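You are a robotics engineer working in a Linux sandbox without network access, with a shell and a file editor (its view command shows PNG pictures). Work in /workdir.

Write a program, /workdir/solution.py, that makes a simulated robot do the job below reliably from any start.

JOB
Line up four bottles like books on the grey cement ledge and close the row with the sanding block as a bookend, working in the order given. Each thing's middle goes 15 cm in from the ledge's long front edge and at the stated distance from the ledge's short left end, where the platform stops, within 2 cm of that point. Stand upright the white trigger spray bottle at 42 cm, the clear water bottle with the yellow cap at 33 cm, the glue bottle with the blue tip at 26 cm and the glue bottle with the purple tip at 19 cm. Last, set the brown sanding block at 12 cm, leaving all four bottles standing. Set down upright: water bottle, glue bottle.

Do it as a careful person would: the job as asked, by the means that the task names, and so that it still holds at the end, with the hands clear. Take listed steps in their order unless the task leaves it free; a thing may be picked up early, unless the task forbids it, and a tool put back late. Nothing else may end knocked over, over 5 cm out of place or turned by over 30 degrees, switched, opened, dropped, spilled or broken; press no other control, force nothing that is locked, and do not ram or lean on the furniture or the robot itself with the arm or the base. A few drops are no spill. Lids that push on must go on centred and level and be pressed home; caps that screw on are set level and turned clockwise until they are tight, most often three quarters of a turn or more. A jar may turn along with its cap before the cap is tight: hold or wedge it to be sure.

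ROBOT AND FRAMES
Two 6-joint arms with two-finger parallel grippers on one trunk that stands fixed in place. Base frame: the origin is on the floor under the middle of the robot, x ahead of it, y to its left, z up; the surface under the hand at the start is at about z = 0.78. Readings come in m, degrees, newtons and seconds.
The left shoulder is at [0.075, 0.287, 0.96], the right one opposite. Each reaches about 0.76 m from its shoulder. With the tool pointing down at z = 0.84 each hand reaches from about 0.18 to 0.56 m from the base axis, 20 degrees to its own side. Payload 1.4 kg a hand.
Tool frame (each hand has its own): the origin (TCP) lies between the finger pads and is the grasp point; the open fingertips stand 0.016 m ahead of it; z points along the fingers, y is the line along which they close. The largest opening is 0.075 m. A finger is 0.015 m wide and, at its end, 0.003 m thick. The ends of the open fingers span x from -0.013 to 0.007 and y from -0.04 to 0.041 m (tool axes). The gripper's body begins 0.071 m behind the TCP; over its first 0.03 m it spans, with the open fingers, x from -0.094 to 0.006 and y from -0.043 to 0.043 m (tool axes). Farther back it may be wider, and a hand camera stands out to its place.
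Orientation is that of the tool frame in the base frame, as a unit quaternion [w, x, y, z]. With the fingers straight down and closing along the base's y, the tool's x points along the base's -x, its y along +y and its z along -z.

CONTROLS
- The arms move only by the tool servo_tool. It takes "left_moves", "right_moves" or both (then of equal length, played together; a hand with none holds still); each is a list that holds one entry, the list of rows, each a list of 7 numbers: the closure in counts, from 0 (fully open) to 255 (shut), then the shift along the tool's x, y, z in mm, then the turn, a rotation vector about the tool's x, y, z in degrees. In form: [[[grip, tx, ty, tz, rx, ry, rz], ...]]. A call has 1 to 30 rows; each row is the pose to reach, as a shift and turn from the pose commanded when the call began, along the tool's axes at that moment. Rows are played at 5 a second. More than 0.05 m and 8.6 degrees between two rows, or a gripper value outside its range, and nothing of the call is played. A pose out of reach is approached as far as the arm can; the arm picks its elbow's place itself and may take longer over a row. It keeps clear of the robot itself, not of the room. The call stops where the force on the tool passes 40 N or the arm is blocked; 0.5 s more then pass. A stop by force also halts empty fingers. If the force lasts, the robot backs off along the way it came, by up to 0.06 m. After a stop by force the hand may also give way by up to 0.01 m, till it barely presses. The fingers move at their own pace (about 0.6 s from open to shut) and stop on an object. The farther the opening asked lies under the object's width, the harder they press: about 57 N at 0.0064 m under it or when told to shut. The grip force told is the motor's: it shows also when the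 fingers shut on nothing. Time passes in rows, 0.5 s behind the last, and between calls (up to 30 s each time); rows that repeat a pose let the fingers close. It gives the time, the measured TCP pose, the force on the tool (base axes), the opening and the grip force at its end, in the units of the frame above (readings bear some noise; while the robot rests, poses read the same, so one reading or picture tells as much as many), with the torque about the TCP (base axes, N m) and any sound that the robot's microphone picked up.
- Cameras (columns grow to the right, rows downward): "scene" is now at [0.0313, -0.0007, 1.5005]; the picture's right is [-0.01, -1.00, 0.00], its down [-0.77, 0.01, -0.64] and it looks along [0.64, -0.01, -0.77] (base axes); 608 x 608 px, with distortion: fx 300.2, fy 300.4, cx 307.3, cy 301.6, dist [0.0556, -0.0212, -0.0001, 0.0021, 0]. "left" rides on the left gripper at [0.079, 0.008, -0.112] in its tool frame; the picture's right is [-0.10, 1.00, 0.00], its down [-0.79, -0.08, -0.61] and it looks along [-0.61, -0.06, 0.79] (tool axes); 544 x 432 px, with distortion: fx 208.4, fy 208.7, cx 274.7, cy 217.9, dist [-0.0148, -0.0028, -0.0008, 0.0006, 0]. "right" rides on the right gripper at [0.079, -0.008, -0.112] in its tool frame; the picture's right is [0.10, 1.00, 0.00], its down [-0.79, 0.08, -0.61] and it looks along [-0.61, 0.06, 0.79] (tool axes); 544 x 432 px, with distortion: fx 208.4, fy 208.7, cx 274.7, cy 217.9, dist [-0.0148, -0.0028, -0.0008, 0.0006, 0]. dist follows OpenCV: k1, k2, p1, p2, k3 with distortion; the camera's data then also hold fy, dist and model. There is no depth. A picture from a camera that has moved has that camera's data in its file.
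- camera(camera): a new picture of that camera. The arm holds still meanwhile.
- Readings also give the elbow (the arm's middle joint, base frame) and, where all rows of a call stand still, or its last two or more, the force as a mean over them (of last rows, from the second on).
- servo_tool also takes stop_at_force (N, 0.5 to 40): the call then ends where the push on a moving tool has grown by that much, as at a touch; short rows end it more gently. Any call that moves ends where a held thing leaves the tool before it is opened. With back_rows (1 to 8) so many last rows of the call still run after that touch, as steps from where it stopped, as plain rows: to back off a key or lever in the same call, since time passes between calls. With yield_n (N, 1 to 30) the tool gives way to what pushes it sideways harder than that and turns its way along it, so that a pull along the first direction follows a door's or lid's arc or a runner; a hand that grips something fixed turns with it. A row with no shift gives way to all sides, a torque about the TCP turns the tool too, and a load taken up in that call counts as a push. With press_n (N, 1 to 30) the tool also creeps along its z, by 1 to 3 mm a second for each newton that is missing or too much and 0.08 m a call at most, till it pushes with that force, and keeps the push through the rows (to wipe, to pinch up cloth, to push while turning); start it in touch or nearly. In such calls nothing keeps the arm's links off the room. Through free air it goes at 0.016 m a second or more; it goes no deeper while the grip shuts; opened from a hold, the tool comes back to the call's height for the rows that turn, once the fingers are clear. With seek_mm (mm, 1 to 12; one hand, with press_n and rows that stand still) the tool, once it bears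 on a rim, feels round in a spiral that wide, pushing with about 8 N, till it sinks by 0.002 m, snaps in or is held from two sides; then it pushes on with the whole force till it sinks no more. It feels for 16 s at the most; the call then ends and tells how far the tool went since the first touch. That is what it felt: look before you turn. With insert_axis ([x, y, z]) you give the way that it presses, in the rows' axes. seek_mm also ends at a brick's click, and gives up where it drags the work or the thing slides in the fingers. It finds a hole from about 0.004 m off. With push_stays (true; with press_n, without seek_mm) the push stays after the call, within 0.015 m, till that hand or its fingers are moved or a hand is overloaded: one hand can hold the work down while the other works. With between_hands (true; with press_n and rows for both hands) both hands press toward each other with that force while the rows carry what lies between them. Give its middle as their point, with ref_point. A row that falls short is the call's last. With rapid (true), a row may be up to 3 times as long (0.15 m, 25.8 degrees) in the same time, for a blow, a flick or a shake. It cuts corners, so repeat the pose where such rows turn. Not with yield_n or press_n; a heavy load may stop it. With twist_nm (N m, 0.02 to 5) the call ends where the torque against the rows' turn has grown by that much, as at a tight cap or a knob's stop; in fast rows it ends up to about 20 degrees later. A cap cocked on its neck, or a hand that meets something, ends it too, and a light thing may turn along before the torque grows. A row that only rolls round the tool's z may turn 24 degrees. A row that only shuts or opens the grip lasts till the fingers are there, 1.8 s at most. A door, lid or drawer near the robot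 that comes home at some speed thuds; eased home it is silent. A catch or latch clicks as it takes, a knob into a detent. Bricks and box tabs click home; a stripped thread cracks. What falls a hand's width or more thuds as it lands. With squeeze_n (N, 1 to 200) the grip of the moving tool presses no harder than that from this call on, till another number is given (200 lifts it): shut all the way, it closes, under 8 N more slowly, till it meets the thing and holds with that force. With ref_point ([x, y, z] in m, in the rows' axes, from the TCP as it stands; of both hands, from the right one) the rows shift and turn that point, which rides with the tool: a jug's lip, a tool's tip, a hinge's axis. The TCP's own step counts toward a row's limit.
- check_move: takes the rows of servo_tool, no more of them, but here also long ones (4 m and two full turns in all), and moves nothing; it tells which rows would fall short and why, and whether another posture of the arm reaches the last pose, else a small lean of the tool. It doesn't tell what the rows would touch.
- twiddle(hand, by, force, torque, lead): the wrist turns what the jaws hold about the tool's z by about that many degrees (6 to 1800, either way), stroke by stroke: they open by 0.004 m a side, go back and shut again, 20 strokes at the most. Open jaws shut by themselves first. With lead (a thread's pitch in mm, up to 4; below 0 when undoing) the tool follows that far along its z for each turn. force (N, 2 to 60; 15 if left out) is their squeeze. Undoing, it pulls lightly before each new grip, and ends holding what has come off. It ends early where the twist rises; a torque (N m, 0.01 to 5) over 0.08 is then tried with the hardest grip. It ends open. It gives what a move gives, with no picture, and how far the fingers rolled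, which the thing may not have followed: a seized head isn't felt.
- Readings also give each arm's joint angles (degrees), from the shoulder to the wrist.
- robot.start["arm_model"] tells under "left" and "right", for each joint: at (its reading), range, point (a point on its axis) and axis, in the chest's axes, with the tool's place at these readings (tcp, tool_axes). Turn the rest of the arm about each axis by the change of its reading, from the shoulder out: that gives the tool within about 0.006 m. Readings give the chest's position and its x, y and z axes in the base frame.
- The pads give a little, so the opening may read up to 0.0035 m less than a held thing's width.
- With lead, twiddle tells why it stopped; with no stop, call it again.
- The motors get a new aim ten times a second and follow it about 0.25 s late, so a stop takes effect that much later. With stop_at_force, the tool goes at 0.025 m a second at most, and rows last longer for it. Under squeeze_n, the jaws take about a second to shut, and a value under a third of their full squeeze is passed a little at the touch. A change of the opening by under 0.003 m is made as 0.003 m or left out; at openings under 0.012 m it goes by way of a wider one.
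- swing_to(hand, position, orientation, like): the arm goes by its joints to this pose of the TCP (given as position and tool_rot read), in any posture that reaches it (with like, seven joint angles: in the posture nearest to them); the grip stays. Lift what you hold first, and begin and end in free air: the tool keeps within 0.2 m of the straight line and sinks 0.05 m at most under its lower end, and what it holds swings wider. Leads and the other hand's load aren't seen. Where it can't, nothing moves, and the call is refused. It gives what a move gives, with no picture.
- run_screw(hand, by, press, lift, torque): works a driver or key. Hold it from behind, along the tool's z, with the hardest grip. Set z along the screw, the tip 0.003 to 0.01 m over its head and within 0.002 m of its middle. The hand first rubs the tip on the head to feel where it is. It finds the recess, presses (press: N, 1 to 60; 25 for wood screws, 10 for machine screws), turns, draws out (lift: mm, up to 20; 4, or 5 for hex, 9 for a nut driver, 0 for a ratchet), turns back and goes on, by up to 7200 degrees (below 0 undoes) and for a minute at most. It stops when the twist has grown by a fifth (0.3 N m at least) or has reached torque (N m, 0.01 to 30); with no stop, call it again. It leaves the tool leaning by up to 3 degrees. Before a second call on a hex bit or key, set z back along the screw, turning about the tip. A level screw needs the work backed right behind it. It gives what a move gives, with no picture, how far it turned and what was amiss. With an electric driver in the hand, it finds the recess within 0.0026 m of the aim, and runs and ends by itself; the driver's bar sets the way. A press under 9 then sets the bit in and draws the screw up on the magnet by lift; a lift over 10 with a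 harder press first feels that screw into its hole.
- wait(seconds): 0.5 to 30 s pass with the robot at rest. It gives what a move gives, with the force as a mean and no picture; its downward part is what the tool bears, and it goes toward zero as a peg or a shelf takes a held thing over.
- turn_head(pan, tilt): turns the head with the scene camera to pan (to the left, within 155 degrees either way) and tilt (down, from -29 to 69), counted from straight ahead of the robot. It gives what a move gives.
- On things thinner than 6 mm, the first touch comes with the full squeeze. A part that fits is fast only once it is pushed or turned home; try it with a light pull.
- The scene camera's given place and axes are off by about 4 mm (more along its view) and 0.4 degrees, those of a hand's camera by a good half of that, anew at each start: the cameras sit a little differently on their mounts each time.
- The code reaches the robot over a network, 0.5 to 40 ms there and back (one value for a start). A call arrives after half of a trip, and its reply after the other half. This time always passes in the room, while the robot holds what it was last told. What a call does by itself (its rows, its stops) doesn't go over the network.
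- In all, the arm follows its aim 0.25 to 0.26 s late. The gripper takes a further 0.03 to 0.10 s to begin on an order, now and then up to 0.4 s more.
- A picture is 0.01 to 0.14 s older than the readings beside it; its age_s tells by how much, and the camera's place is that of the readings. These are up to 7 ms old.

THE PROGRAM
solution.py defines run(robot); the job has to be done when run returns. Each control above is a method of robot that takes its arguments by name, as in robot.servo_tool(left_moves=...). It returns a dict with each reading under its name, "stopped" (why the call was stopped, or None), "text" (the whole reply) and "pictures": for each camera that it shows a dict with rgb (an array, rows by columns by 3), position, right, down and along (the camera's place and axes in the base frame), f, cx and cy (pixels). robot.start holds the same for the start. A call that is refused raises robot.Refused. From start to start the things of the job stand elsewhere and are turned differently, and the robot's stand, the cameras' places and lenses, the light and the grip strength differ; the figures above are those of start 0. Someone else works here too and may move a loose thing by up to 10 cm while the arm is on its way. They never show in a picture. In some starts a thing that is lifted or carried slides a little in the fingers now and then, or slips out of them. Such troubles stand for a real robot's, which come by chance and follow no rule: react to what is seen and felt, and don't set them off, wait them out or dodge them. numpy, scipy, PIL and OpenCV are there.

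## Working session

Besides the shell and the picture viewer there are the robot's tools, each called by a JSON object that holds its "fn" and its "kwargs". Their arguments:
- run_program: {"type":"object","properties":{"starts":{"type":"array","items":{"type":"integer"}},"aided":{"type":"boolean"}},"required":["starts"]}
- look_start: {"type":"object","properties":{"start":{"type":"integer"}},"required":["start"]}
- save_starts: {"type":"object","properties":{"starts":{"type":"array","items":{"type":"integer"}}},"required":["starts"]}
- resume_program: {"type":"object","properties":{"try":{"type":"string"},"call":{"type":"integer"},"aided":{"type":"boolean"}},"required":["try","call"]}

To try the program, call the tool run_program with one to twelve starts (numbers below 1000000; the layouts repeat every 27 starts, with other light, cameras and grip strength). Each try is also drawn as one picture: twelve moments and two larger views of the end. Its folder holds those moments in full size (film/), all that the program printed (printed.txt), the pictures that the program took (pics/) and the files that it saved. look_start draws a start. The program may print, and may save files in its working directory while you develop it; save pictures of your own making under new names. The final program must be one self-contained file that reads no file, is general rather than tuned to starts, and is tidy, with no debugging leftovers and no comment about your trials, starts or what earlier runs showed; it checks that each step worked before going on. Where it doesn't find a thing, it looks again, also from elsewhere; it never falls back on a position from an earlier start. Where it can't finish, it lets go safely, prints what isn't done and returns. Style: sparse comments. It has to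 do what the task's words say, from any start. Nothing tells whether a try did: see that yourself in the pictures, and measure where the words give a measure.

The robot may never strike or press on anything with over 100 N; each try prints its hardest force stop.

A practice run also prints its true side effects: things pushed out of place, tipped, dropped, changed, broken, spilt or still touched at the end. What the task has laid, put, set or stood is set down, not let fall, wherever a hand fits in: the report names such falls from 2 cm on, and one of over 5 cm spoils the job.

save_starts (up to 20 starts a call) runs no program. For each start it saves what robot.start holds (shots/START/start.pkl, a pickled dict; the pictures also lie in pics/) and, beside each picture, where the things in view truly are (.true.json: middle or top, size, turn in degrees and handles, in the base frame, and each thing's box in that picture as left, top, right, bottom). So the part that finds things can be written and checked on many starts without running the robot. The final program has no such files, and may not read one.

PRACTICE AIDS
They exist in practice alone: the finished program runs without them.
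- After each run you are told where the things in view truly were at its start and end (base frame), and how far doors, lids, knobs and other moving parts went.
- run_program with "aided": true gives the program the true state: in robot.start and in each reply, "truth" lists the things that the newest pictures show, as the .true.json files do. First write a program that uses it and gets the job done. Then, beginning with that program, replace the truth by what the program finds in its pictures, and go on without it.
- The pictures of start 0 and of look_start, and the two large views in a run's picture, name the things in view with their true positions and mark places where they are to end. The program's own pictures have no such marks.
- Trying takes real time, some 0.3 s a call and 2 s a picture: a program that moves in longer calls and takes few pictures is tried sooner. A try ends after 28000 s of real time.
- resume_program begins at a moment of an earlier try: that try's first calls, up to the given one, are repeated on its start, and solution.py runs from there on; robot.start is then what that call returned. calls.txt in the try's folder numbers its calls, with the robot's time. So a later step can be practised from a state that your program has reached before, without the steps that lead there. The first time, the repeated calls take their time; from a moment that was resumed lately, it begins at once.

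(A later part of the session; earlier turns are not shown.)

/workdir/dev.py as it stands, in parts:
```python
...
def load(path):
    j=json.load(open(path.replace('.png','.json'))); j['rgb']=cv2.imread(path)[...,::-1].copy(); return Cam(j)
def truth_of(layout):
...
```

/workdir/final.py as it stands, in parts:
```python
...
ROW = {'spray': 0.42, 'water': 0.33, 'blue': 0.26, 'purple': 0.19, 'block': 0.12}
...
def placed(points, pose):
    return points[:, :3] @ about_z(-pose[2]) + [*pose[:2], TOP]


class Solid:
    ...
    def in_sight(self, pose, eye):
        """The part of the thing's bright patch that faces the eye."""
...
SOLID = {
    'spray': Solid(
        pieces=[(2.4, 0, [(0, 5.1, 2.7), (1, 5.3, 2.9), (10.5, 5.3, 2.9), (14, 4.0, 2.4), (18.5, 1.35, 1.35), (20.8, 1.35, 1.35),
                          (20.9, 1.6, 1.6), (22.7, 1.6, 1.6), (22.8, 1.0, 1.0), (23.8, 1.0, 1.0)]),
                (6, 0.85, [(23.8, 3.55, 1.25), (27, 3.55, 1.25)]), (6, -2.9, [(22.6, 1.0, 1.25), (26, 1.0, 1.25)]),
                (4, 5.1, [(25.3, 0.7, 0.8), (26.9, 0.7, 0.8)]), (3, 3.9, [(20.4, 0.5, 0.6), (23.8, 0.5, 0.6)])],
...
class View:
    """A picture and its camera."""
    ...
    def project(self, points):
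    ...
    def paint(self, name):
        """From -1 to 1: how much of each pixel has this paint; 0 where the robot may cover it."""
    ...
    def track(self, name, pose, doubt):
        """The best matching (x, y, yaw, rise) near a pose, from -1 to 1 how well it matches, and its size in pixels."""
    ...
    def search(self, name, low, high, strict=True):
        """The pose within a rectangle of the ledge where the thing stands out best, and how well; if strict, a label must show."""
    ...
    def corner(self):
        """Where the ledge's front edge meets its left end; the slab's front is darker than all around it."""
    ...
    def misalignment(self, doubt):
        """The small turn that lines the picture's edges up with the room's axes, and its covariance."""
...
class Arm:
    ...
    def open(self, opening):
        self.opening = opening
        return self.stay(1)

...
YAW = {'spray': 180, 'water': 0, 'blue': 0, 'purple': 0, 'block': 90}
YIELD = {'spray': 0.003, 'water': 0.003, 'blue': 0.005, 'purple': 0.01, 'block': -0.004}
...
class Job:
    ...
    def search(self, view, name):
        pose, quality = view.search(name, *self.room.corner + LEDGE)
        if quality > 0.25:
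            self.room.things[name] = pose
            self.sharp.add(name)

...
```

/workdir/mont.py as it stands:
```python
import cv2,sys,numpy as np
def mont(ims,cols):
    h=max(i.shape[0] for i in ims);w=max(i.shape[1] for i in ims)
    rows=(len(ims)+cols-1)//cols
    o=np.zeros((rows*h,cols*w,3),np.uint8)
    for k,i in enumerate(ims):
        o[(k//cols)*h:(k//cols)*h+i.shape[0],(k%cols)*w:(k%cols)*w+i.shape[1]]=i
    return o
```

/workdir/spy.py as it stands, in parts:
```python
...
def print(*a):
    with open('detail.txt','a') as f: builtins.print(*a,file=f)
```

View /workdir/v/a.png

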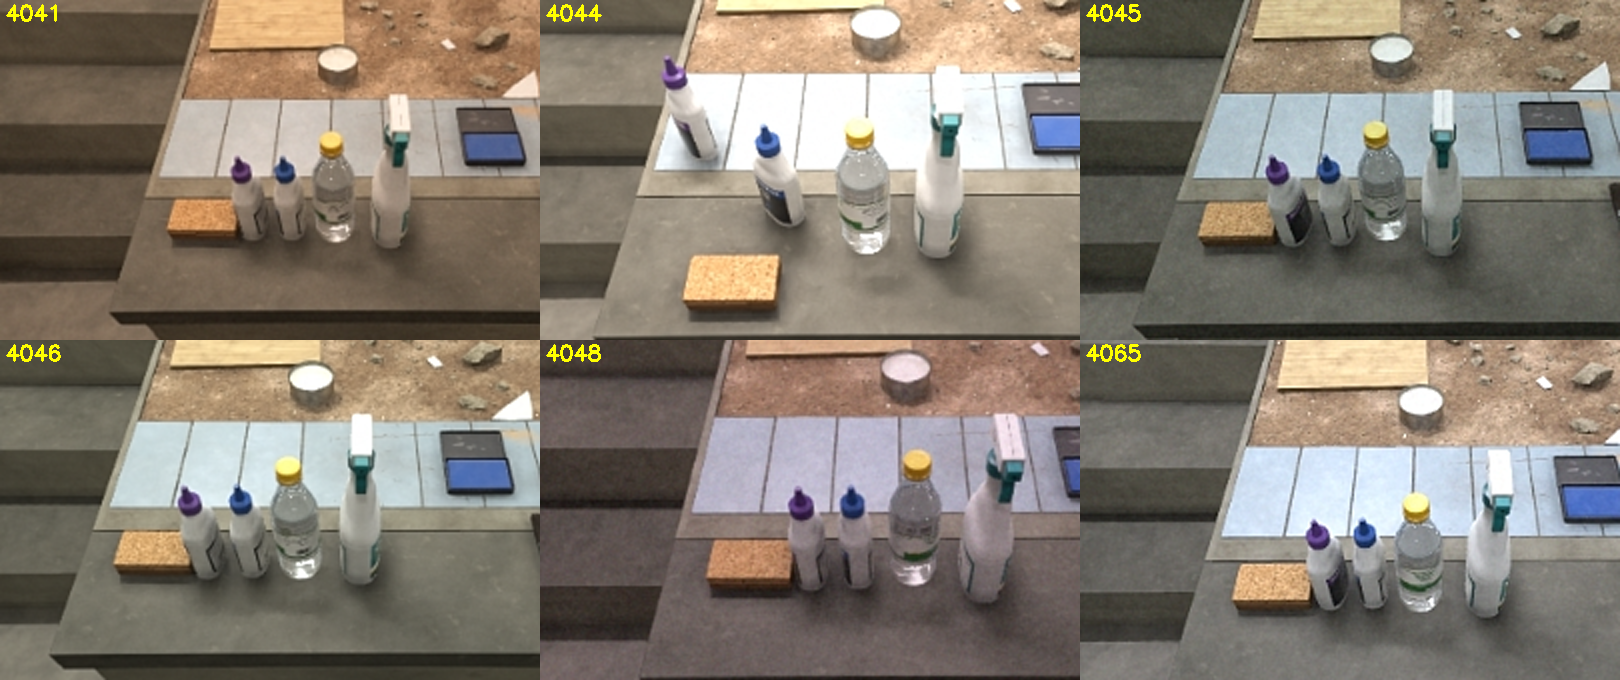

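View /workdir/runs/029_start4044/film.png

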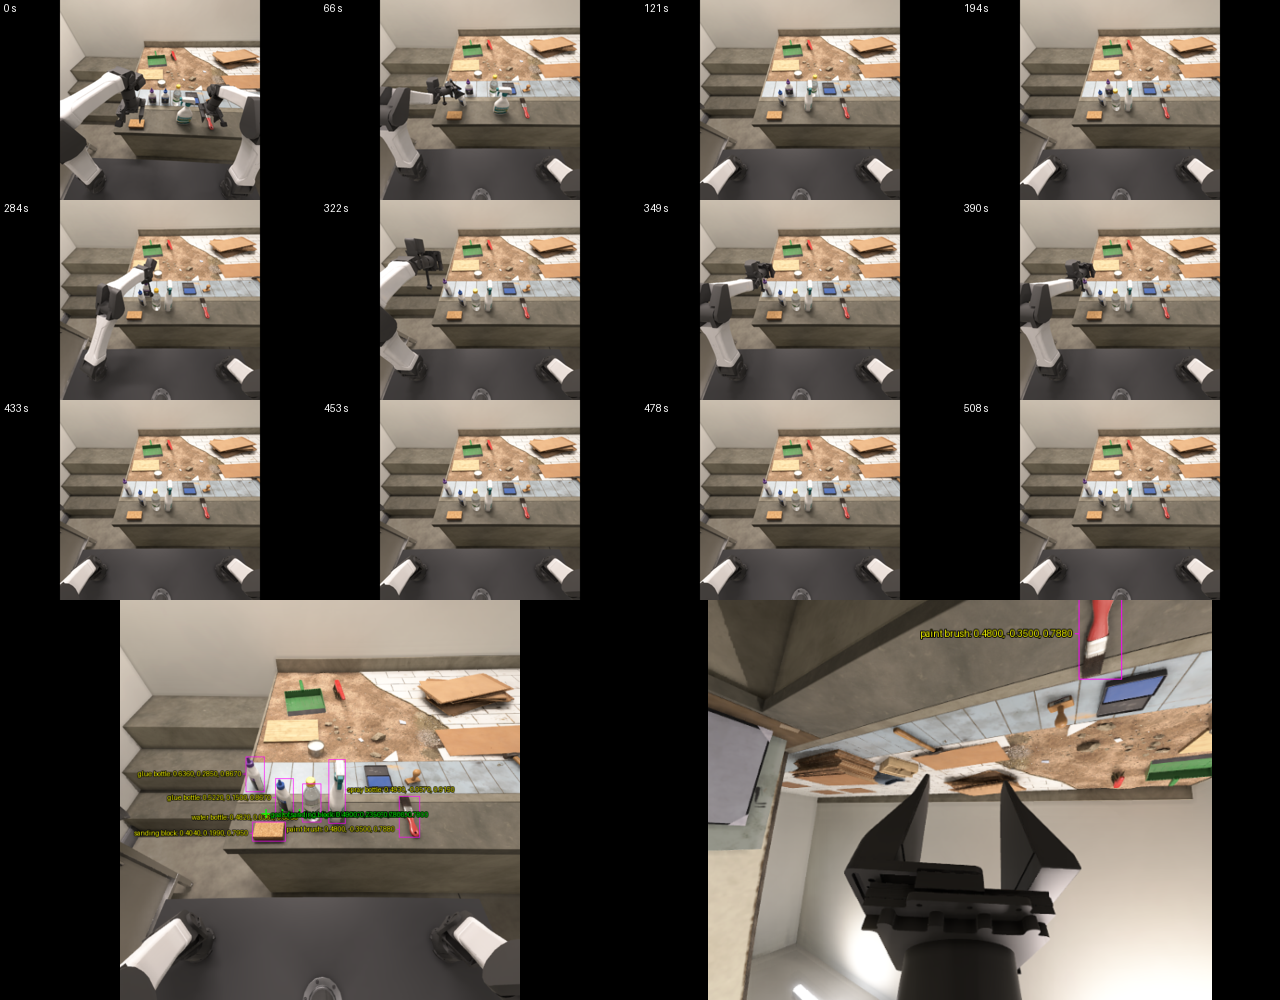

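```bash
cd /workdir && cat > u1.py <<'E'
import json,sys,glob,cv2,numpy as np
sys.path.insert(0,'.')
import final as S
def pic(p):
    d=json.load(open(p.replace('.png','.json'))) if glob.glob(p.replace('.png','.json')) else None
    return d
D='runs/029_start4044/pics/'
print(sorted(glob.glob(D+'*.json'))[:8]); print(open(sorted(glob.glob(D+'*.json'))[2]).read()[:900])
E
python u1.py; cat dev.py | head -60
```

```text
['runs/029_start4044/pics/000_left.json', 'runs/029_start4044/pics/000_right.json', 'runs/029_start4044/pics/000_scene.json', 'runs/029_start4044/pics/008_left.json', 'runs/029_start4044/pics/015_right.json', 'runs/029_start4044/pics/017_scene.json', 'runs/029_start4044/pics/018_scene.json', 'runs/029_start4044/pics/022_scene.json']
{"position": [0.033, 0.0031, 1.503], "right": [0.039, -0.9992, 0.0], "down": [-0.7504, -0.0293, -0.6603], "along": [0.6598, 0.0258, -0.751], "f": 309.8, "cx": 307.3, "cy": 301.6, "fy": 310.0, "dist": [0.0556, -0.0212, -0.0001, 0.0021, 0], "model": "radial", "age_s": 0.042}
import pickle, json, glob, sys
for f in ['kin','cam','devmove']: exec(open(f'/workdir/parts/{f}.py').read())
from mont import mont
def load(path):
    j=json.load(open(path.replace('.png','.json'))); j['rgb']=cv2.imread(path)[...,::-1].copy(); return Cam(j)
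def truth_of(layout):
    th={}
    for c in ['scene','left','right']:
        for t in json.load(open(f'/workdir/shots/{layout%27}/pics/000_{c}.true.json'))['things']:
            n=t['name']
            if n=='glue bottle': th.setdefault('g',{})[t['centre'][1]]=t
            else: th[n]=t
    g=[th['g'][k] for k in sorted(th['g'])]
    o={'spray':th['spray bottle'],'water':th['water bottle'],'blue':g[0],'purple':g[1],'block':th['sanding block']}
    o={k:np.array([*v['centre'][:2],v['yaw']+180]) for k,v in o.items()}
    c=th['cement end']['top']; o['corner']=np.array([c[0]-0.22,c[1]+0.275]); return o
def parked():
    return [(int(d.split('start')[1]),sorted(glob.glob(d+'/pics/*_scene.png'))[-1]) for d in sorted(glob.glob('/workdir/runs/007_*'))]+[(0,'/workdir/runs/004_start0/pics/005_scene.png')]
```

```bash
cd /workdir && cat > u1.py <<'E'
import json,sys,glob,cv2,numpy as np
import final as S
def V(path):
    j=json.load(open(path.replace('.png','.json'))); j['rgb']=cv2.imread(path)[...,::-1].copy(); return S.View(j)
D='runs/029_start4044/pics/'
ims=[]
for n in '018_scene 089_scene 132_scene 136_scene 140_scene 143_scene 214_scene 310_scene 094_right 099_right 103_right 137_left 144_left 147_left 218_left 229_left'.split():
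    v=V(D+n+'.png'); w=np.array([0.619,-0.104,0.99]) if int(n[:3])<110 else np.array([.482,.036,.99])
    u,vv=v.project(w).round().astype(int); r=24 if 'scene' in n else 70
    pad=lambda a:cv2.copyMakeBorder(a,200,200,200,200,0)[vv+200-r:vv+200+r,u+200-r:u+200+r]
    a=pad(v.rgb[...,::-1].copy()); m=pad(((v.paint('yellow')+1)*127).astype(np.uint8))
    a=cv2.resize(a,(200,200),interpolation=0); m=cv2.cvtColor(cv2.resize(m,(200,200),interpolation=0),cv2.COLOR_GRAY2BGR)
    cv2.putText(a,n,(3,15),0,.5,(0,0,255),1); ims.append(np.hstack([a,m]))
    print(n, v.rgb[vv,u] if 0<=vv<v.rgb.shape[0] and 0<=u<v.rgb.shape[1] else None, (v.image.mean((0,1))/v.rgb.mean((0,1))).round(3))
cv2.imwrite('v/a.png',np.vstack([np.hstack(ims[i:i+4]) for i in range(0,16,4)]))
E
python u1.py
```

```text
018_scene [255 255 163] [0.971 0.992 1.029]
089_scene [255 255 164] [0.971 0.992 1.03 ]
132_scene [255 255 218] [0.971 0.992 1.03 ]
136_scene [255 255 217] [0.974 0.993 1.026]
140_scene [255 255 217] [0.971 0.992 1.03 ]
143_scene [255 255 215] [0.974 0.993 1.026]
214_scene [255 255 218] [0.971 0.992 1.03 ]
310_scene [255 255 218] [0.971 0.992 1.029]
094_right [135  99  22] [0.971 0.995 1.026]
099_right [110  83  21] [0.969 0.995 1.029]
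103_right [88 67 19] [0.969 0.995 1.029]Traceback (most recent call last):
  File "/workdir/u1.py", line 12, in <module>
    a=cv2.resize(a,(200,200),interpolation=0); m=cv2.cvtColor(cv2.resize(m,(200,200),interpolation=0),cv2.COLOR_GRAY2BGR)
cv2.error: OpenCV(4.12.0) /io/opencv/modules/imgproc/src/resize.cpp:4208: error: (-215:Assertion failed) !ssize.empty() in function 'resize'
```

View /workdir/v/a.png

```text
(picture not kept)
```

```bash
cd /workdir && cat > u1.py <<'E'
import json,sys,glob,cv2,numpy as np
import final as S
def V(path):
    j=json.load(open(path.replace('.png','.json'))); j['rgb']=cv2.imread(path)[...,::-1].copy(); return S.View(j)
D='runs/029_start4044/pics/'
ims=[]
for n in '018_scene 089_scene 132_scene 136_scene 140_scene 143_scene 214_scene 310_scene 094_right 099_right 103_right 137_left 144_left 147_left 218_left 229_left'.split():
    v=V(D+n+'.png'); w=np.array([0.619,-0.104,0.99]) if int(n[:3])<110 else np.array([.482,.036,.99])
    u,vv=v.project(w).round().astype(int); r=24 if 'scene' in n else 300
    if r==300: u,vv=272,216
    pad=lambda a:cv2.copyMakeBorder(a,300,300,300,300,0)[vv+300-r:vv+300+r,u+300-r:u+300+r]
    a=pad(v.rgb[...,::-1].copy()); m=pad(((v.paint('yellow')+1)*127).astype(np.uint8))
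    a=cv2.resize(a,(200,200),interpolation=0); m=cv2.cvtColor(cv2.resize(m,(200,200),interpolation=0),cv2.COLOR_GRAY2BGR)
    cv2.putText(a,n,(3,15),0,.5,(0,0,255),1); ims.append(np.hstack([a,m]))
cv2.imwrite('v/a.png',np.vstack([np.hstack(ims[i:i+4]) for i in range(0,16,4)]))
E
python u1.py
```

```text
(no output)
```

View /workdir/v/a.png

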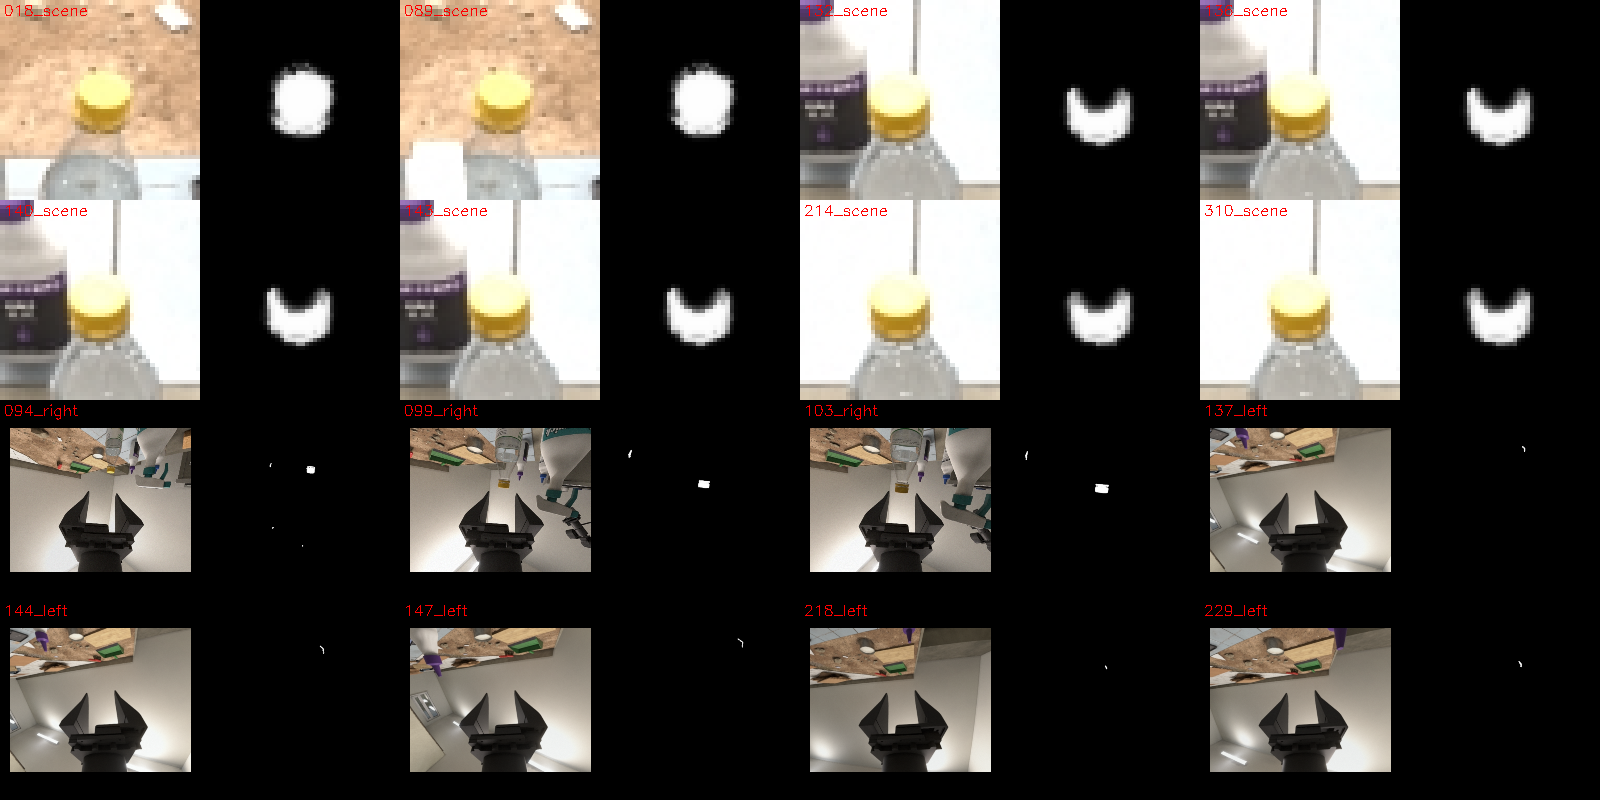

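```bash
cd /workdir && cat > u2.py <<'E'
import json,sys,glob,cv2,numpy as np
import final as S
def V(path):
    j=json.load(open(path.replace('.png','.json'))); j['rgb']=cv2.imread(path)[...,::-1].copy(); return S.View(j)
D='runs/029_start4044/pics/'
c=np.array([.34,.355])
for n in '132_scene 143_scene 214_scene 310_scene'.split():
    v=V(D+n+'.png'); v.axes=S.Rotation.from_rotvec(v.misalignment(0.5)[0]).as_matrix()@v.axes
    old=np.array([.487,.028,0])
    print(n,'track',v.track('water',old,[.01,.01,4,0]))
    print('  near',v.search('water',*np.clip(old[:2]+[[-.13],[.13]],*c+S.LEDGE),strict=False),' all',v.search('water',*c+S.LEDGE))
v=V(D+'214_scene.png')
m=cv2.cvtColor(((v.paint('yellow')+1)*127).astype(np.uint8),cv2.COLOR_GRAY2BGR)
cv2.imwrite('v/a.png',cv2.resize(np.hstack([v.rgb[100:400,150:500,::-1],m[100:400,150:500]]),None,fx=2.3,fy=2.3,interpolation=cv2.INTER_CUBIC))
E
python u2.py
```

```text
132_scene track (array([0.47621231, 0.03827609, 0.        , 0.        ]), np.float64(0.2050760372165432), np.float64(193.40853413289787))
  near (array([0.47547163, 0.03845383, 0.        ]), np.float64(0.20466313993066498))  all (array([0.71782343, 0.20753928, 0.        ]), np.float64(0.31252831152153354))
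143_scene track (array([0.4764032 , 0.03837502, 0.        , 0.        ]), np.float64(0.21197991916291917), np.float64(193.33779909219746))
  near (array([0.47574323, 0.03835878, 0.        ]), np.float64(0.2121895212511431))  all (array([0.47606655, 0.03867114, 0.        ]), np.float64(0.2124966949326409))
214_scene track (array([0.47609602, 0.03733125, 0.        , 0.        ]), np.float64(0.17785748009246571), np.float64(193.4701650871579))
  near (array([0, 0, 0]), 0)  all (array([0.7183157 , 0.20697037, 0.        ]), np.float64(0.39589253501045707))
310_scene track (array([0.47510329, 0.03729285, 0.        , 0.        ]), np.float64(0.1878916848441923), np.float64(193.881766833237))
  near (array([0, 0, 0]), 0)  all (array([0.71499356, 0.20935016, 0.        ]), np.float64(0.20285556228824358))
```

View /workdir/v/a.png

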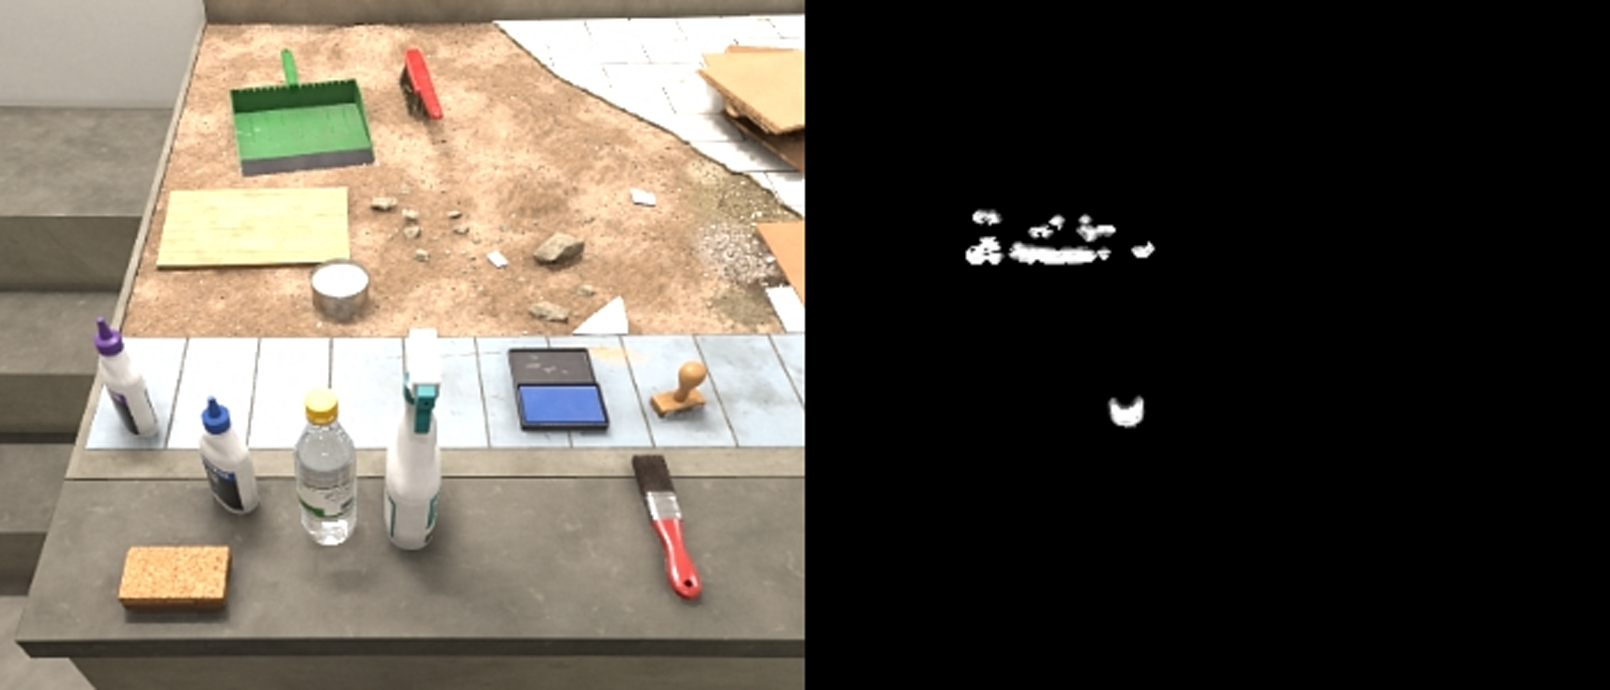

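```bash
cd /workdir && ls shots | wc -l; ls shots | sort -n | tr '\n' ' '; echo; ls runs | wc -l; ls runs | cut -c1-3 | uniq -c | tr '\n' ' '; echo; cat t27.py; python - <<'E'
import pickle
d=pickle.load(open('surveys.pkl','rb')); print(type(d),len(d)); x=d[0]; print(type(x), [type(v) for v in x] if not isinstance(x,dict) else x.keys())
E
ls; cat hooks.py | head -80
```

```text
27
0 1 2 3 4 5 6 7 8 9 10 11 12 13 14 15 16 17 18 19 20 21 22 23 24 25 26 
118
      1 003       1 004       1 005       1 006      12 007       1 008       2 009       8 010       1 011       2 012       8 013       4 014       1 015       6 016       8 017      11 018       6 019       1 020       6 021       4 022       3 023       3 024       6 025       6 026       5 027       4 028       6 029 
from vis import *
from dev import truth_of
S=pickle.load(open('surveys.pkl','rb'))
names=sys.argv[1].split(','); step=int(sys.argv[2]) if len(sys.argv)>2 else 1
Q={n:[] for n in names}
for s in S[::step]:
    l=int(s[0].split('start')[1]); c=truth_of(l)['corner']; v=level(view_of(s))
    for n in names:
        if n not in s[4]: continue
        pose,q=v.search(n,c+[0,-.9],c+[.52,0]); t=tpose(s[4][n]); e=np.linalg.norm(pose[:2]-t[:2]); dy=wrap(pose[2]-t[2],SOLID[n].period)
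        Q[n].append((e,q,dy))
        if e>.012 or q<.4 or (n!='water' and abs(dy)>15): print(s[0],s[3][-13:],n,round(e*1000),round(q,2),round(dy),flush=True)
for n in names: a=np.array(Q[n]); print(n,len(a),'q',np.percentile(a[:,1],[0,5,50]).round(2),'e',np.percentile(a[:,0]*1000,[50,95,100]).round())
<class 'list'> 216
<class 'tuple'> [<class 'str'>, <class 'str'>, <class 'str'>, <class 'str'>, <class 'dict'>, <class 'NoneType'>, <class 'dict'>]
D.pkl
L1.pkl
L2.pkl
L3.pkl
build.sh
dev.py
ed.py
ends.py
exp1.py
exp2.py
final.py
hooks.py
lst.py
meas.py
mont.py
o1
o2
parts
pics
rep.py
resume_tail.py
runs
shots
slide.py
solution.py
spy.py
spy2.py
src
src_v1
start0
surveys.pkl
t1.py
t10.py
t11.py
t12.py
t13.py
t14.py
t15.py
t16.py
t17.py
t18.py
t19.py
t2.py
t20.py
t21.py
t22.py
t23.py
t24.py
t25.py
t26.py
t27.py
t28.py
t29.py
t3.py
t30.py
t31.py
t4.py
t5.py
t6.py
t7.py
t8.py
t9.py
test_tail.py
u1.py
u2.py
v
vis.py
def _held(n): SPY.held=n
spy_on(Job,'begin',after=lambda j,r: note('corner',mm(j.room.corner), mm(j.room.corner-(np.array(SPY.truth['cement end']['top'][:2])+[-.22,.275])) if 'cement end' in SPY.truth else ''))
spy_on(Job,'survey',after=lambda j,r: note(f'survey t{SPY.t:.0f}',{n:SPY.vs(n,p) for n,p in j.room.things.items()},'err',{n:mm([j.error(n)])[0] for n in j.room.things if j.placings[n]}))
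spy_on(Job,'carry',before=lambda j,m: note(f'CARRY call {SPY.n} t{SPY.t:.0f}',m.name,m.hand,m.hold.pitch,'turn',m.turn,mm(m.path[0,:2]),round(m.path[0,2]),'->',mm(m.path[-1,:2]),round(m.path[-1,2]),'cost',round(m.cost,1)),after=lambda j,r,m:(_held(None),note('  left at',SPY.tr(m.name))))
spy_on(Job,'aim',after=lambda j,r,arm,n: note('  aim',None if r is None else mm(r),'n',len(arm.calibration.sightings),'miss',mm(arm.miss()),'errs',np.round(arm.calibration.errors[:6],1).tolist(),mm(arm.calibration.errors[12:])))
spy_on(Job,'take',after=lambda j,r,arm,m: (note('  take',r,'width',arm.width,'miss',mm(arm.miss()),SPY.tr(m.name)),_held(m.name if r else None)))
spy_on(Job,'bring',after=lambda j,r,arm,m: note('  bring',r,'width',arm.width,'miss',mm(arm.miss()),SPY.tr(m.name),'believed',SPY.vs(m.name,j.room.things[m.name])))
spy_on(Job,'travel')
spy_on(Arm,'bear',after=lambda a,r: note('  bear',r,round(a.load,1),'miss',mm(a.miss()),SPY.tr(SPY.held)))
spy_on(Arm,'settle')

spy_on(Job,'approach',after=lambda j,r,arm,n,way: r or note('  approach False',SPY.tr(n)))
SLIDE=[]
def _slide(a,r,poses):
    if SPY.held and 'bring' in SPY.tag and not a.stopped:
        t=SPY.truth[SPY.held]; p,A=a.calibration.tool(a.joints); c=np.array(t['centre'])
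        SLIDE.append((round((p[2]-c[2])*1000),round((t['foot_top_z'][0]-TOP)*1000),t['tilt']))
spy_on(Arm,'send',after=_slide)
spy_on(Job,'bring',before=lambda *a: SLIDE.clear(),after=lambda *a: SLIDE and note('  slide',[s[0]-SLIDE[0][0] for s in SLIDE],'foot',[s[1] for s in SLIDE],'tilt',max(s[2] for s in SLIDE)))
```

```bash
cd /workdir && cat vis.py && cat > u3.py <<'E'
import json,sys,glob,cv2,numpy as np,os
import final as S
from dev import truth_of
def V(path,gain=1):
    j=json.load(open(path.replace('.png','.json'))); j['rgb']=np.clip(cv2.imread(path)[...,::-1]*gain,0,255); v=S.View(j)
    v.axes=S.Rotation.from_rotvec(v.misalignment(0.5)[0]).as_matrix()@v.axes
    return v
def ends():
    for d in sorted(glob.glob('runs/*')):
        n=int(d[5:8])
        if n<13 or n in (22,23,24) or not os.path.exists(d+'/printed.txt'): continue
        if 'complete' not in open(d+'/printed.txt').read()[-300:] and '4044' not in d: continue
        ps=sorted(glob.glob(d+'/pics/*_scene.png'),key=lambda p:int(p.split('/')[-1].split('_')[0]))
        if ps: yield d,int(d.split('start')[1]),ps
if __name__=='__main__':
  for d,s,ps in ends():
    v=V(ps[-1]); c=truth_of(s)['corner']; out=[]
    for n in S.ROW:
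        pose,q,_=v.track(n,np.r_[c+[.15,-S.ROW[n]-S.YIELD[n]],S.YAW[n]],[.01,.01,4,0]); out.append(q)
        if n=='water': u,w=v.project(np.r_[pose[:2],.996]).round().astype(int); top=v.rgb[w,u]
    print(d[5:],np.round(out,2),top,round((v.rgb.max(-1)>=254).mean(),3),(v.corner()-c).round(3)*1000)
E
python u3.py
```

```text
import pickle, json, glob, sys, re
for f in ['a_head','b_shapes','c_plan','d_view','e_arm','f_job']: exec(open(f'/workdir/src/{f}.py').read())
from mont import mont
def pic(path):
    j=json.load(open(path.replace('.png','.json'))); j['rgb']=cv2.imread(path)[...,::-1].copy(); return j
def shots(pattern):
    """(run, tag, camera, png, truth, held, last readings)"""
    for d in sorted(glob.glob('/workdir/runs/'+pattern)):
        log=pickle.load(open(d+'/log.pkl','rb')); last={}; P=iter([p for p in sorted(glob.glob(d+'/pics/*.png'),key=lambda p:int(p.split('/')[-1].split('_')[0])) if '/000_' not in p])
        for i,(tag,name,kw,rep,tr,held) in enumerate(log):
            if 'left_position' in rep: last=rep
            if name=='camera': yield d.split('/')[-1],tag,kw['camera'],next(P),tr,held,last
def view_of(s):
    v=View(pic(s[3]))
    for h in BASE:
        p,A=tool_read(s[6],h); c,r=arm_balls(p,A,posture(h,p,A)[2],s[6][h+'_grip_width']); v.hide(c,r+0.003)
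    return v
def level(v,d=.5): v.axes=Rotation.from_rotvec(v.misalignment(d)[0]).as_matrix()@v.axes; return v
def tpose(t): return np.array([*t['centre'][:2],t['yaw']+180,t['foot_top_z'][0]-TOP])
def outline(v,name,pose,im,k,off=(0,0)):
    S=SOLID[name]; pose=np.r_[pose,0]
    for power,shift,rings in S.pieces:
        m=np.zeros(im.shape[:2],np.uint8); a=np.radians(np.arange(0,360,5)); o=np.c_[np.cos(a),np.sin(a)]; o/=(np.abs(o)**power).sum(1,keepdims=True)**(1/power)
        R=[((v.project(np.c_[shift+o[:,0]*r[1],o[:,1]*r[2],0*a+r[0]]/100@about_z(-pose[2])+[pose[0],pose[1],TOP+pose[3]])-off+.5)*k-.5).clip(-3000,3000) for r in rings]
        for p,q in zip(R,R[1:]): cv2.fillConvexPoly(m,cv2.convexHull(np.vstack([p,q]).round().astype(np.int32)),1)
        im[(m>0)&(cv2.erode(m,np.ones((3,3)))==0)]=(0,0,255)
def targets(pattern):
    S=list(shots(pattern))
    for i,s in enumerate(S):
        if s[2]!='scene':
            n=s[5] or next((t[5] for t in S[i:i+4] if t[5] and t[0]==s[0]),None)
            if n: yield s,n
014_start4 [0.54 0.86 0.79 0.79 0.81] [253 253 168] 0.01 [ 1. 11.]
016_start1 [0.44 0.85 0.79 0.79 0.78] [231 205 126] 0.0 [1. 7.]
016_start2 [0.63 0.82 0.77 0.76 0.9 ] [228 218 129] 0.0 [7. 0.]
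016_start3 [0.55 0.83 0.76 0.75 0.88] [253 254 148] 0.012 [7. 5.]
016_start5 [0.67 0.81 0.71 0.74 0.84] [255 255 162] 0.022 [7. 6.]
016_start6 [0.57 0.78 0.74 0.72 0.84] [251 245 134] 0.004 [-4.  0.]
016_start7 [0.63 0.84 0.78 0.78 0.92] [236 210 113] 0.0 [1. 3.]
017_start10 [0.61 0.85 0.77 0.74 0.87] [255 254 153] 0.008 [1. 0.]
017_start11 [0.37 0.81 0.7  0.73 0.86] [243 227 150] 0.0 [5. 3.]
017_start12 [0.42 0.87 0.77 0.78 0.75] [253 252 174] 0.005 [3. 7.]
017_start13 [0.6  0.81 0.74 0.71 0.94] [231 225 136] 0.0 [-5.  7.]
017_start14 [0.62 0.78 0.71 0.71 0.89] [249 217 120] 0.0 [2. 4.]
017_start15 [0.61 0.87 0.83 0.8  0.84] [233 214 128] 0.0 [6. 6.]
017_start8 [0.63 0.82 0.79 0.78 0.87] [253 255 187] 0.028 [2. 7.]
017_start9 [0.66 0.86 0.81 0.79 0.83] [253 243 144] 0.004 [-6. 10.]
018_start18 [0.62 0.81 0.72 0.72 0.84] [255 254 153] 0.017 [2. 6.]
018_start22 [0.5  0.84 0.8  0.77 0.79] [243 239 168] 0.001 [2. 8.]
018_start23 [0.53 0.75 0.7  0.67 0.81] [253 234 132] 0.0 [6. 0.]
018_start24 [0.63 0.84 0.77 0.74 0.82] [252 239 137] 0.002 [7. 6.]
018_start25 [0.57 0.84 0.78 0.75 0.93] [255 255 150] 0.029 [1. 8.]
019_start16 [0.66 0.86 0.8  0.79 0.91] [243 228 136] 0.0 [2. 4.]
019_start19 [0.63 0.8  0.79 0.78 0.85] [241 242 163] 0.0 [5. 4.]
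019_start20 [0.62 0.76 0.7  0.7  0.89] [255 255 171] 0.027 [1. 0.]
019_start21 [0.63 0.78 0.69 0.68 0.84] [250 238 140] 0.001 [-4.  7.]
019_start26 [0.43 0.77 0.74 0.74 0.83] [244 246 166] 0.001 [5. 2.]
019_start44 [0.63 0.85 0.81 0.78 0.86] [253 254 153] 0.005 [1. 3.]
020_start26 [0.5  0.8  0.75 0.75 0.8 ] [242 243 166] 0.0 [ 5. -1.]
021_start1000 [0.37 0.88 0.79 0.77 0.86] [251 248 153] 0.006 [5. 5.]
021_start1004 [0.66 0.84 0.79 0.77 0.87] [248 221 119] 0.0 [-1.  5.]
021_start1009 [0.65 0.84 0.79 0.75 0.89] [249 241 149] 0.0 [7. 5.]
021_start1013 [0.65 0.8  0.79 0.77 0.86] [255 230 140] 0.0 [ 3. 10.]
021_start1018 [0.61 0.84 0.77 0.78 0.91] [251 236 134] 0.003 [-3.  3.]
021_start1022 [0.52 0.81 0.72 0.71 0.81] [250 225 119] 0.001 [7. 8.]
025_start2000 [0.57 0.76 0.73 0.71 0.92] [221 198 111] 0.0 [2. 3.]
025_start2005 [0.59 0.79 0.8  0.75 0.87] [244 226 126] 0.0 [9. 7.]
025_start2010 [0.35 0.77 0.7  0.7  0.79] [255 242 153] 0.0 [-4.  1.]
025_start2015 [0.52 0.78 0.68 0.7  0.85] [255 254 160] 0.011 [3. 6.]
025_start2018 [0.62 0.74 0.73 0.67 0.83] [254 226 123] 0.0 [5. 0.]
025_start2024 [0.5  0.83 0.79 0.76 0.8 ] [255 250 165] 0.002 [ 5. -1.]
026_start3000 [0.55 0.78 0.71 0.69 0.94] [255 254 174] 0.054 [6. 0.]
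026_start3003 [0.55 0.86 0.79 0.76 0.83] [255 246 145] 0.008 [1. 2.]
026_start3007 [0.61 0.83 0.78 0.78 0.81] [255 243 144] 0.001 [-1. 12.]
026_start3011 [0.65 0.86 0.81 0.82 0.89] [241 224 134] 0.0 [5. 8.]
026_start3016 [0.51 0.76 0.69 0.68 0.82] [255 225 127] 0.0 [1. 4.]
026_start3021 [0.52 0.78 0.69 0.7  0.86] [253 242 150] 0.001 [-3. -1.]
027_start4023 [0.46 0.83 0.74 0.72 0.88] [251 252 182] 0.01 [1. 8.]
027_start4024 [0.41 0.82 0.81 0.78 0.84] [250 247 183] 0.001 [1. 5.]
027_start4027 [0.5  0.78 0.74 0.72 0.83] [248 234 151] 0.0 [-1.  6.]
027_start4028 [0.61 0.75 0.7  0.69 0.9 ] [255 254 147] 0.009 [-2.  4.]
027_start4031 [0.64 0.86 0.81 0.79 0.9 ] [255 236 141] 0.002 [2. 2.]
028_start4032 [0.58 0.81 0.72 0.7  0.83] [254 235 127] 0.0 [4. 3.]
028_start4034 [0.58 0.88 0.82 0.81 0.84] [198 186 121] 0.0 [-1.  7.]
028_start4036 [0.59 0.85 0.78 0.76 0.96] [255 236 117] 0.0 [-1.  3.]
028_start4039 [0.63 0.81 0.76 0.75 0.89] [255 254 175] 0.015 [5. 4.]
029_start4041 [0.61 0.83 0.74 0.71 0.87] [253 222 123] 0.001 [-4.  6.]
029_start4044 [ 0.57  0.19 -1.   -1.    0.77] [255 255 220] 0.086 [-3. 10.]
029_start4045 [0.5  0.8  0.77 0.75 0.79] [231 228 140] 0.0 [-1.  1.]
029_start4046 [0.53 0.83 0.79 0.77 0.75] [254 253 151] 0.004 [4. 5.]
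029_start4048 [0.59 0.82 0.78 0.77 0.93] [249 209 119] 0.0 [0. 0.]
029_start4065 [0.57 0.85 0.77 0.77 0.86] [255 255 179] 0.018 [ 1. -2.]
```

{"fn": "save_starts", "kwargs": {"starts": [5000,5001,5002,5003,5004,5005,5006,5007,5008,5009,5010,5011,5012,5013,5014,5015,5016,5017,5018,5019]}}

```text
shots/5000: start.pkl, pics/000_scene.true.json, pics/000_right.true.json, pics/000_left.true.json
shots/5001: start.pkl, pics/000_scene.true.json, pics/000_right.true.json, pics/000_left.true.json
shots/5002: start.pkl, pics/000_scene.true.json, pics/000_right.true.json, pics/000_left.true.json
shots/5003: start.pkl, pics/000_scene.true.json, pics/000_right.true.json, pics/000_left.true.json
shots/5004: start.pkl, pics/000_scene.true.json, pics/000_right.true.json, pics/000_left.true.json
shots/5005: start.pkl, pics/000_scene.true.json, pics/000_right.true.json, pics/000_left.true.json
shots/5006: start.pkl, pics/000_scene.true.json, pics/000_right.true.json, pics/000_left.true.json
shots/5007: start.pkl, pics/000_scene.true.json, pics/000_right.true.json, pics/000_left.true.json
shots/5008: start.pkl, pics/000_scene.true.json, pics/000_right.true.json, pics/000_left.true.json
shots/5009: start.pkl, pics/000_scene.true.json, pics/000_right.true.json, pics/000_left.true.json
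shots/5010: start.pkl, pics/000_scene.true.json, pics/000_right.true.json, pics/000_left.true.json
shots/5011: start.pkl, pics/000_scene.true.json, pics/000_right.true.json, pics/000_left.true.json
shots/5012: start.pkl, pics/000_scene.true.json, pics/000_right.true.json, pics/000_left.true.json
shots/5013: start.pkl, pics/000_scene.true.json, pics/000_right.true.json, pics/000_left.true.json
shots/5014: start.pkl, pics/000_scene.true.json, pics/000_right.true.json, pics/000_left.true.json
shots/5015: start.pkl, pics/000_scene.true.json, pics/000_right.true.json, pics/000_left.true.json
shots/5016: start.pkl, pics/000_scene.true.json, pics/000_right.true.json, pics/000_left.true.json
shots/5017: start.pkl, pics/000_scene.true.json, pics/000_right.true.json, pics/000_left.true.json
shots/5018: start.pkl, pics/000_scene.true.json, pics/000_right.true.json, pics/000_left.true.json
shots/5019: start.pkl, pics/000_scene.true.json, pics/000_right.true.json, pics/000_left.true.json
```

```bash
cd /workdir && cat > u4.py <<'E'
from u3 import *
E_={d[5:]:(s,ps) for d,s,ps in ends()}
ims=[]
for k in '025_start2010 017_start11 021_start1000 027_start4024 017_start12 029_start4044 028_start4034 026_start3000'.split():
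    s,ps=E_[k]; v=V(ps[-1]); c=truth_of(s)['corner']; n='spray'
    pose,q,_=v.track(n,np.r_[c+[.15,-S.ROW[n]-S.YIELD[n]],S.YAW[n]],[.01,.01,4,0])
    u,w=v.project(np.r_[pose[:2]-[.02,0],1.02]).round().astype(int); r=24
    a=cv2.resize(v.rgb[w-r:w+r,u-r:u+r,::-1].copy(),(384,384),interpolation=0)
    m=cv2.cvtColor(cv2.resize(((v.paint('teal')+1)*127).astype(np.uint8)[w-r:w+r,u-r:u+r],(384,384),interpolation=0),cv2.COLOR_GRAY2BGR)
    P=S.SOLID[n].in_sight(pose,v.p)[:700]
    for x,y in (v.project(S.placed(P,pose))-[u-r,w-r]+.5)*8: m[int(y),int(x)]=(0,0,255); m[int(y)+1,int(x)]=(0,0,255)
    cv2.putText(a,f'{k} {q:.2f}',(3,15),0,.5,(0,0,255),1); ims.append(cv2.resize(np.hstack([a,m]),(400,200),interpolation=cv2.INTER_AREA))
cv2.imwrite('v/a.png',np.vstack([np.hstack(ims[i:i+4]) for i in range(0,8,4)]))
E
python u4.py
```

```text
(no output)
```

View /workdir/v/a.png

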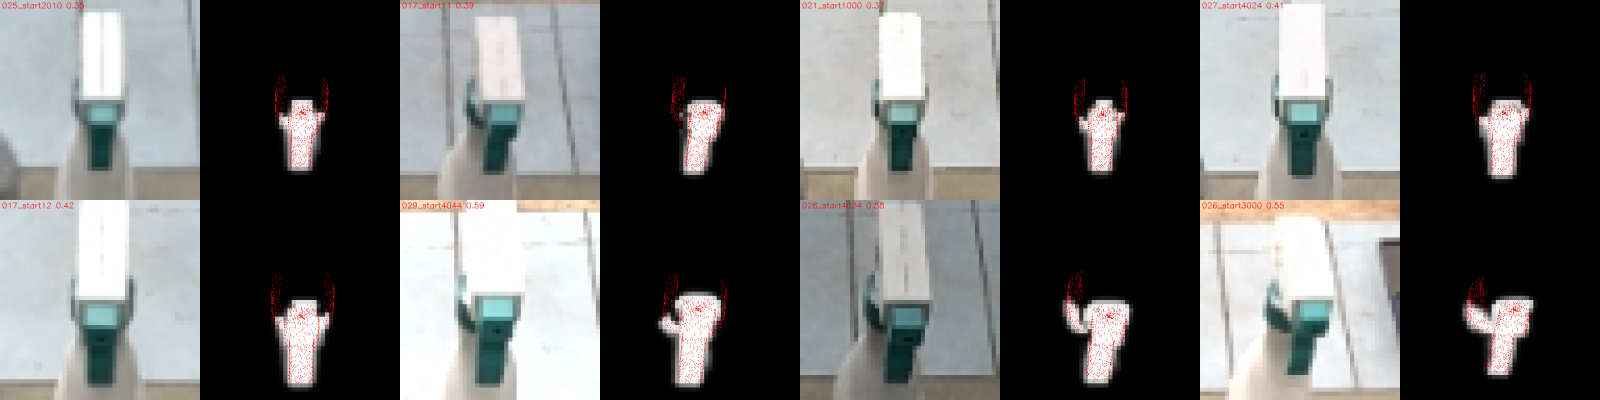

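{"fn": "save_starts", "kwargs": {"starts": [5020,5021,5022,5023,5024,5025,5026,5027,5028,5029,5030,5031,5032,5033,5034,5035,5036,5037,5038,5039]}}

```text
shots/5020: start.pkl, pics/000_scene.true.json, pics/000_right.true.json, pics/000_left.true.json
shots/5021: start.pkl, pics/000_scene.true.json, pics/000_right.true.json, pics/000_left.true.json
shots/5022: start.pkl, pics/000_scene.true.json, pics/000_right.true.json, pics/000_left.true.json
shots/5023: start.pkl, pics/000_scene.true.json, pics/000_right.true.json, pics/000_left.true.json
shots/5024: start.pkl, pics/000_scene.true.json, pics/000_right.true.json, pics/000_left.true.json
shots/5025: start.pkl, pics/000_scene.true.json, pics/000_right.true.json, pics/000_left.true.json
shots/5026: start.pkl, pics/000_scene.true.json, pics/000_right.true.json, pics/000_left.true.json
shots/5027: start.pkl, pics/000_scene.true.json, pics/000_right.true.json, pics/000_left.true.json
shots/5028: start.pkl, pics/000_scene.true.json, pics/000_right.true.json, pics/000_left.true.json
shots/5029: start.pkl, pics/000_scene.true.json, pics/000_right.true.json, pics/000_left.true.json
shots/5030: start.pkl, pics/000_scene.true.json, pics/000_right.true.json, pics/000_left.true.json
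shots/5031: start.pkl, pics/000_scene.true.json, pics/000_right.true.json, pics/000_left.true.json
shots/5032: start.pkl, pics/000_scene.true.json, pics/000_right.true.json, pics/000_left.true.json
shots/5033: start.pkl, pics/000_scene.true.json, pics/000_right.true.json, pics/000_left.true.json
shots/5034: start.pkl, pics/000_scene.true.json, pics/000_right.true.json, pics/000_left.true.json
shots/5035: start.pkl, pics/000_scene.true.json, pics/000_right.true.json, pics/000_left.true.json
shots/5036: start.pkl, pics/000_scene.true.json, pics/000_right.true.json, pics/000_left.true.json
shots/5037: start.pkl, pics/000_scene.true.json, pics/000_right.true.json, pics/000_left.true.json
shots/5038: start.pkl, pics/000_scene.true.json, pics/000_right.true.json, pics/000_left.true.json
shots/5039: start.pkl, pics/000_scene.true.json, pics/000_right.true.json, pics/000_left.true.json
```

{"fn": "save_starts", "kwargs": {"starts": [5040,5041,5042,5043,5044,5045,5046,5047,5048,5049,5050,5051,5052,5053,5054,5055,5056,5057,5058,5059]}}

```text
shots/5040: start.pkl, pics/000_scene.true.json, pics/000_right.true.json, pics/000_left.true.json
shots/5041: start.pkl, pics/000_scene.true.json, pics/000_right.true.json, pics/000_left.true.json
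shots/5042: start.pkl, pics/000_scene.true.json, pics/000_right.true.json, pics/000_left.true.json
shots/5043: start.pkl, pics/000_scene.true.json, pics/000_right.true.json, pics/000_left.true.json
shots/5044: start.pkl, pics/000_scene.true.json, pics/000_right.true.json, pics/000_left.true.json
shots/5045: start.pkl, pics/000_scene.true.json, pics/000_right.true.json, pics/000_left.true.json
shots/5046: start.pkl, pics/000_scene.true.json, pics/000_right.true.json, pics/000_left.true.json
shots/5047: start.pkl, pics/000_scene.true.json, pics/000_right.true.json, pics/000_left.true.json
shots/5048: start.pkl, pics/000_scene.true.json, pics/000_right.true.json, pics/000_left.true.json
shots/5049: start.pkl, pics/000_scene.true.json, pics/000_right.true.json, pics/000_left.true.json
shots/5050: start.pkl, pics/000_scene.true.json, pics/000_right.true.json, pics/000_left.true.json
shots/5051: start.pkl, pics/000_scene.true.json, pics/000_right.true.json, pics/000_left.true.json
shots/5052: start.pkl, pics/000_scene.true.json, pics/000_right.true.json, pics/000_left.true.json
shots/5053: start.pkl, pics/000_scene.true.json, pics/000_right.true.json, pics/000_left.true.json
shots/5054: start.pkl, pics/000_scene.true.json, pics/000_right.true.json, pics/000_left.true.json
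shots/5055: start.pkl, pics/000_scene.true.json, pics/000_right.true.json, pics/000_left.true.json
shots/5056: start.pkl, pics/000_scene.true.json, pics/000_right.true.json, pics/000_left.true.json
shots/5057: start.pkl, pics/000_scene.true.json, pics/000_right.true.json, pics/000_left.true.json
shots/5058: start.pkl, pics/000_scene.true.json, pics/000_right.true.json, pics/000_left.true.json
shots/5059: start.pkl, pics/000_scene.true.json, pics/000_right.true.json, pics/000_left.true.json
```

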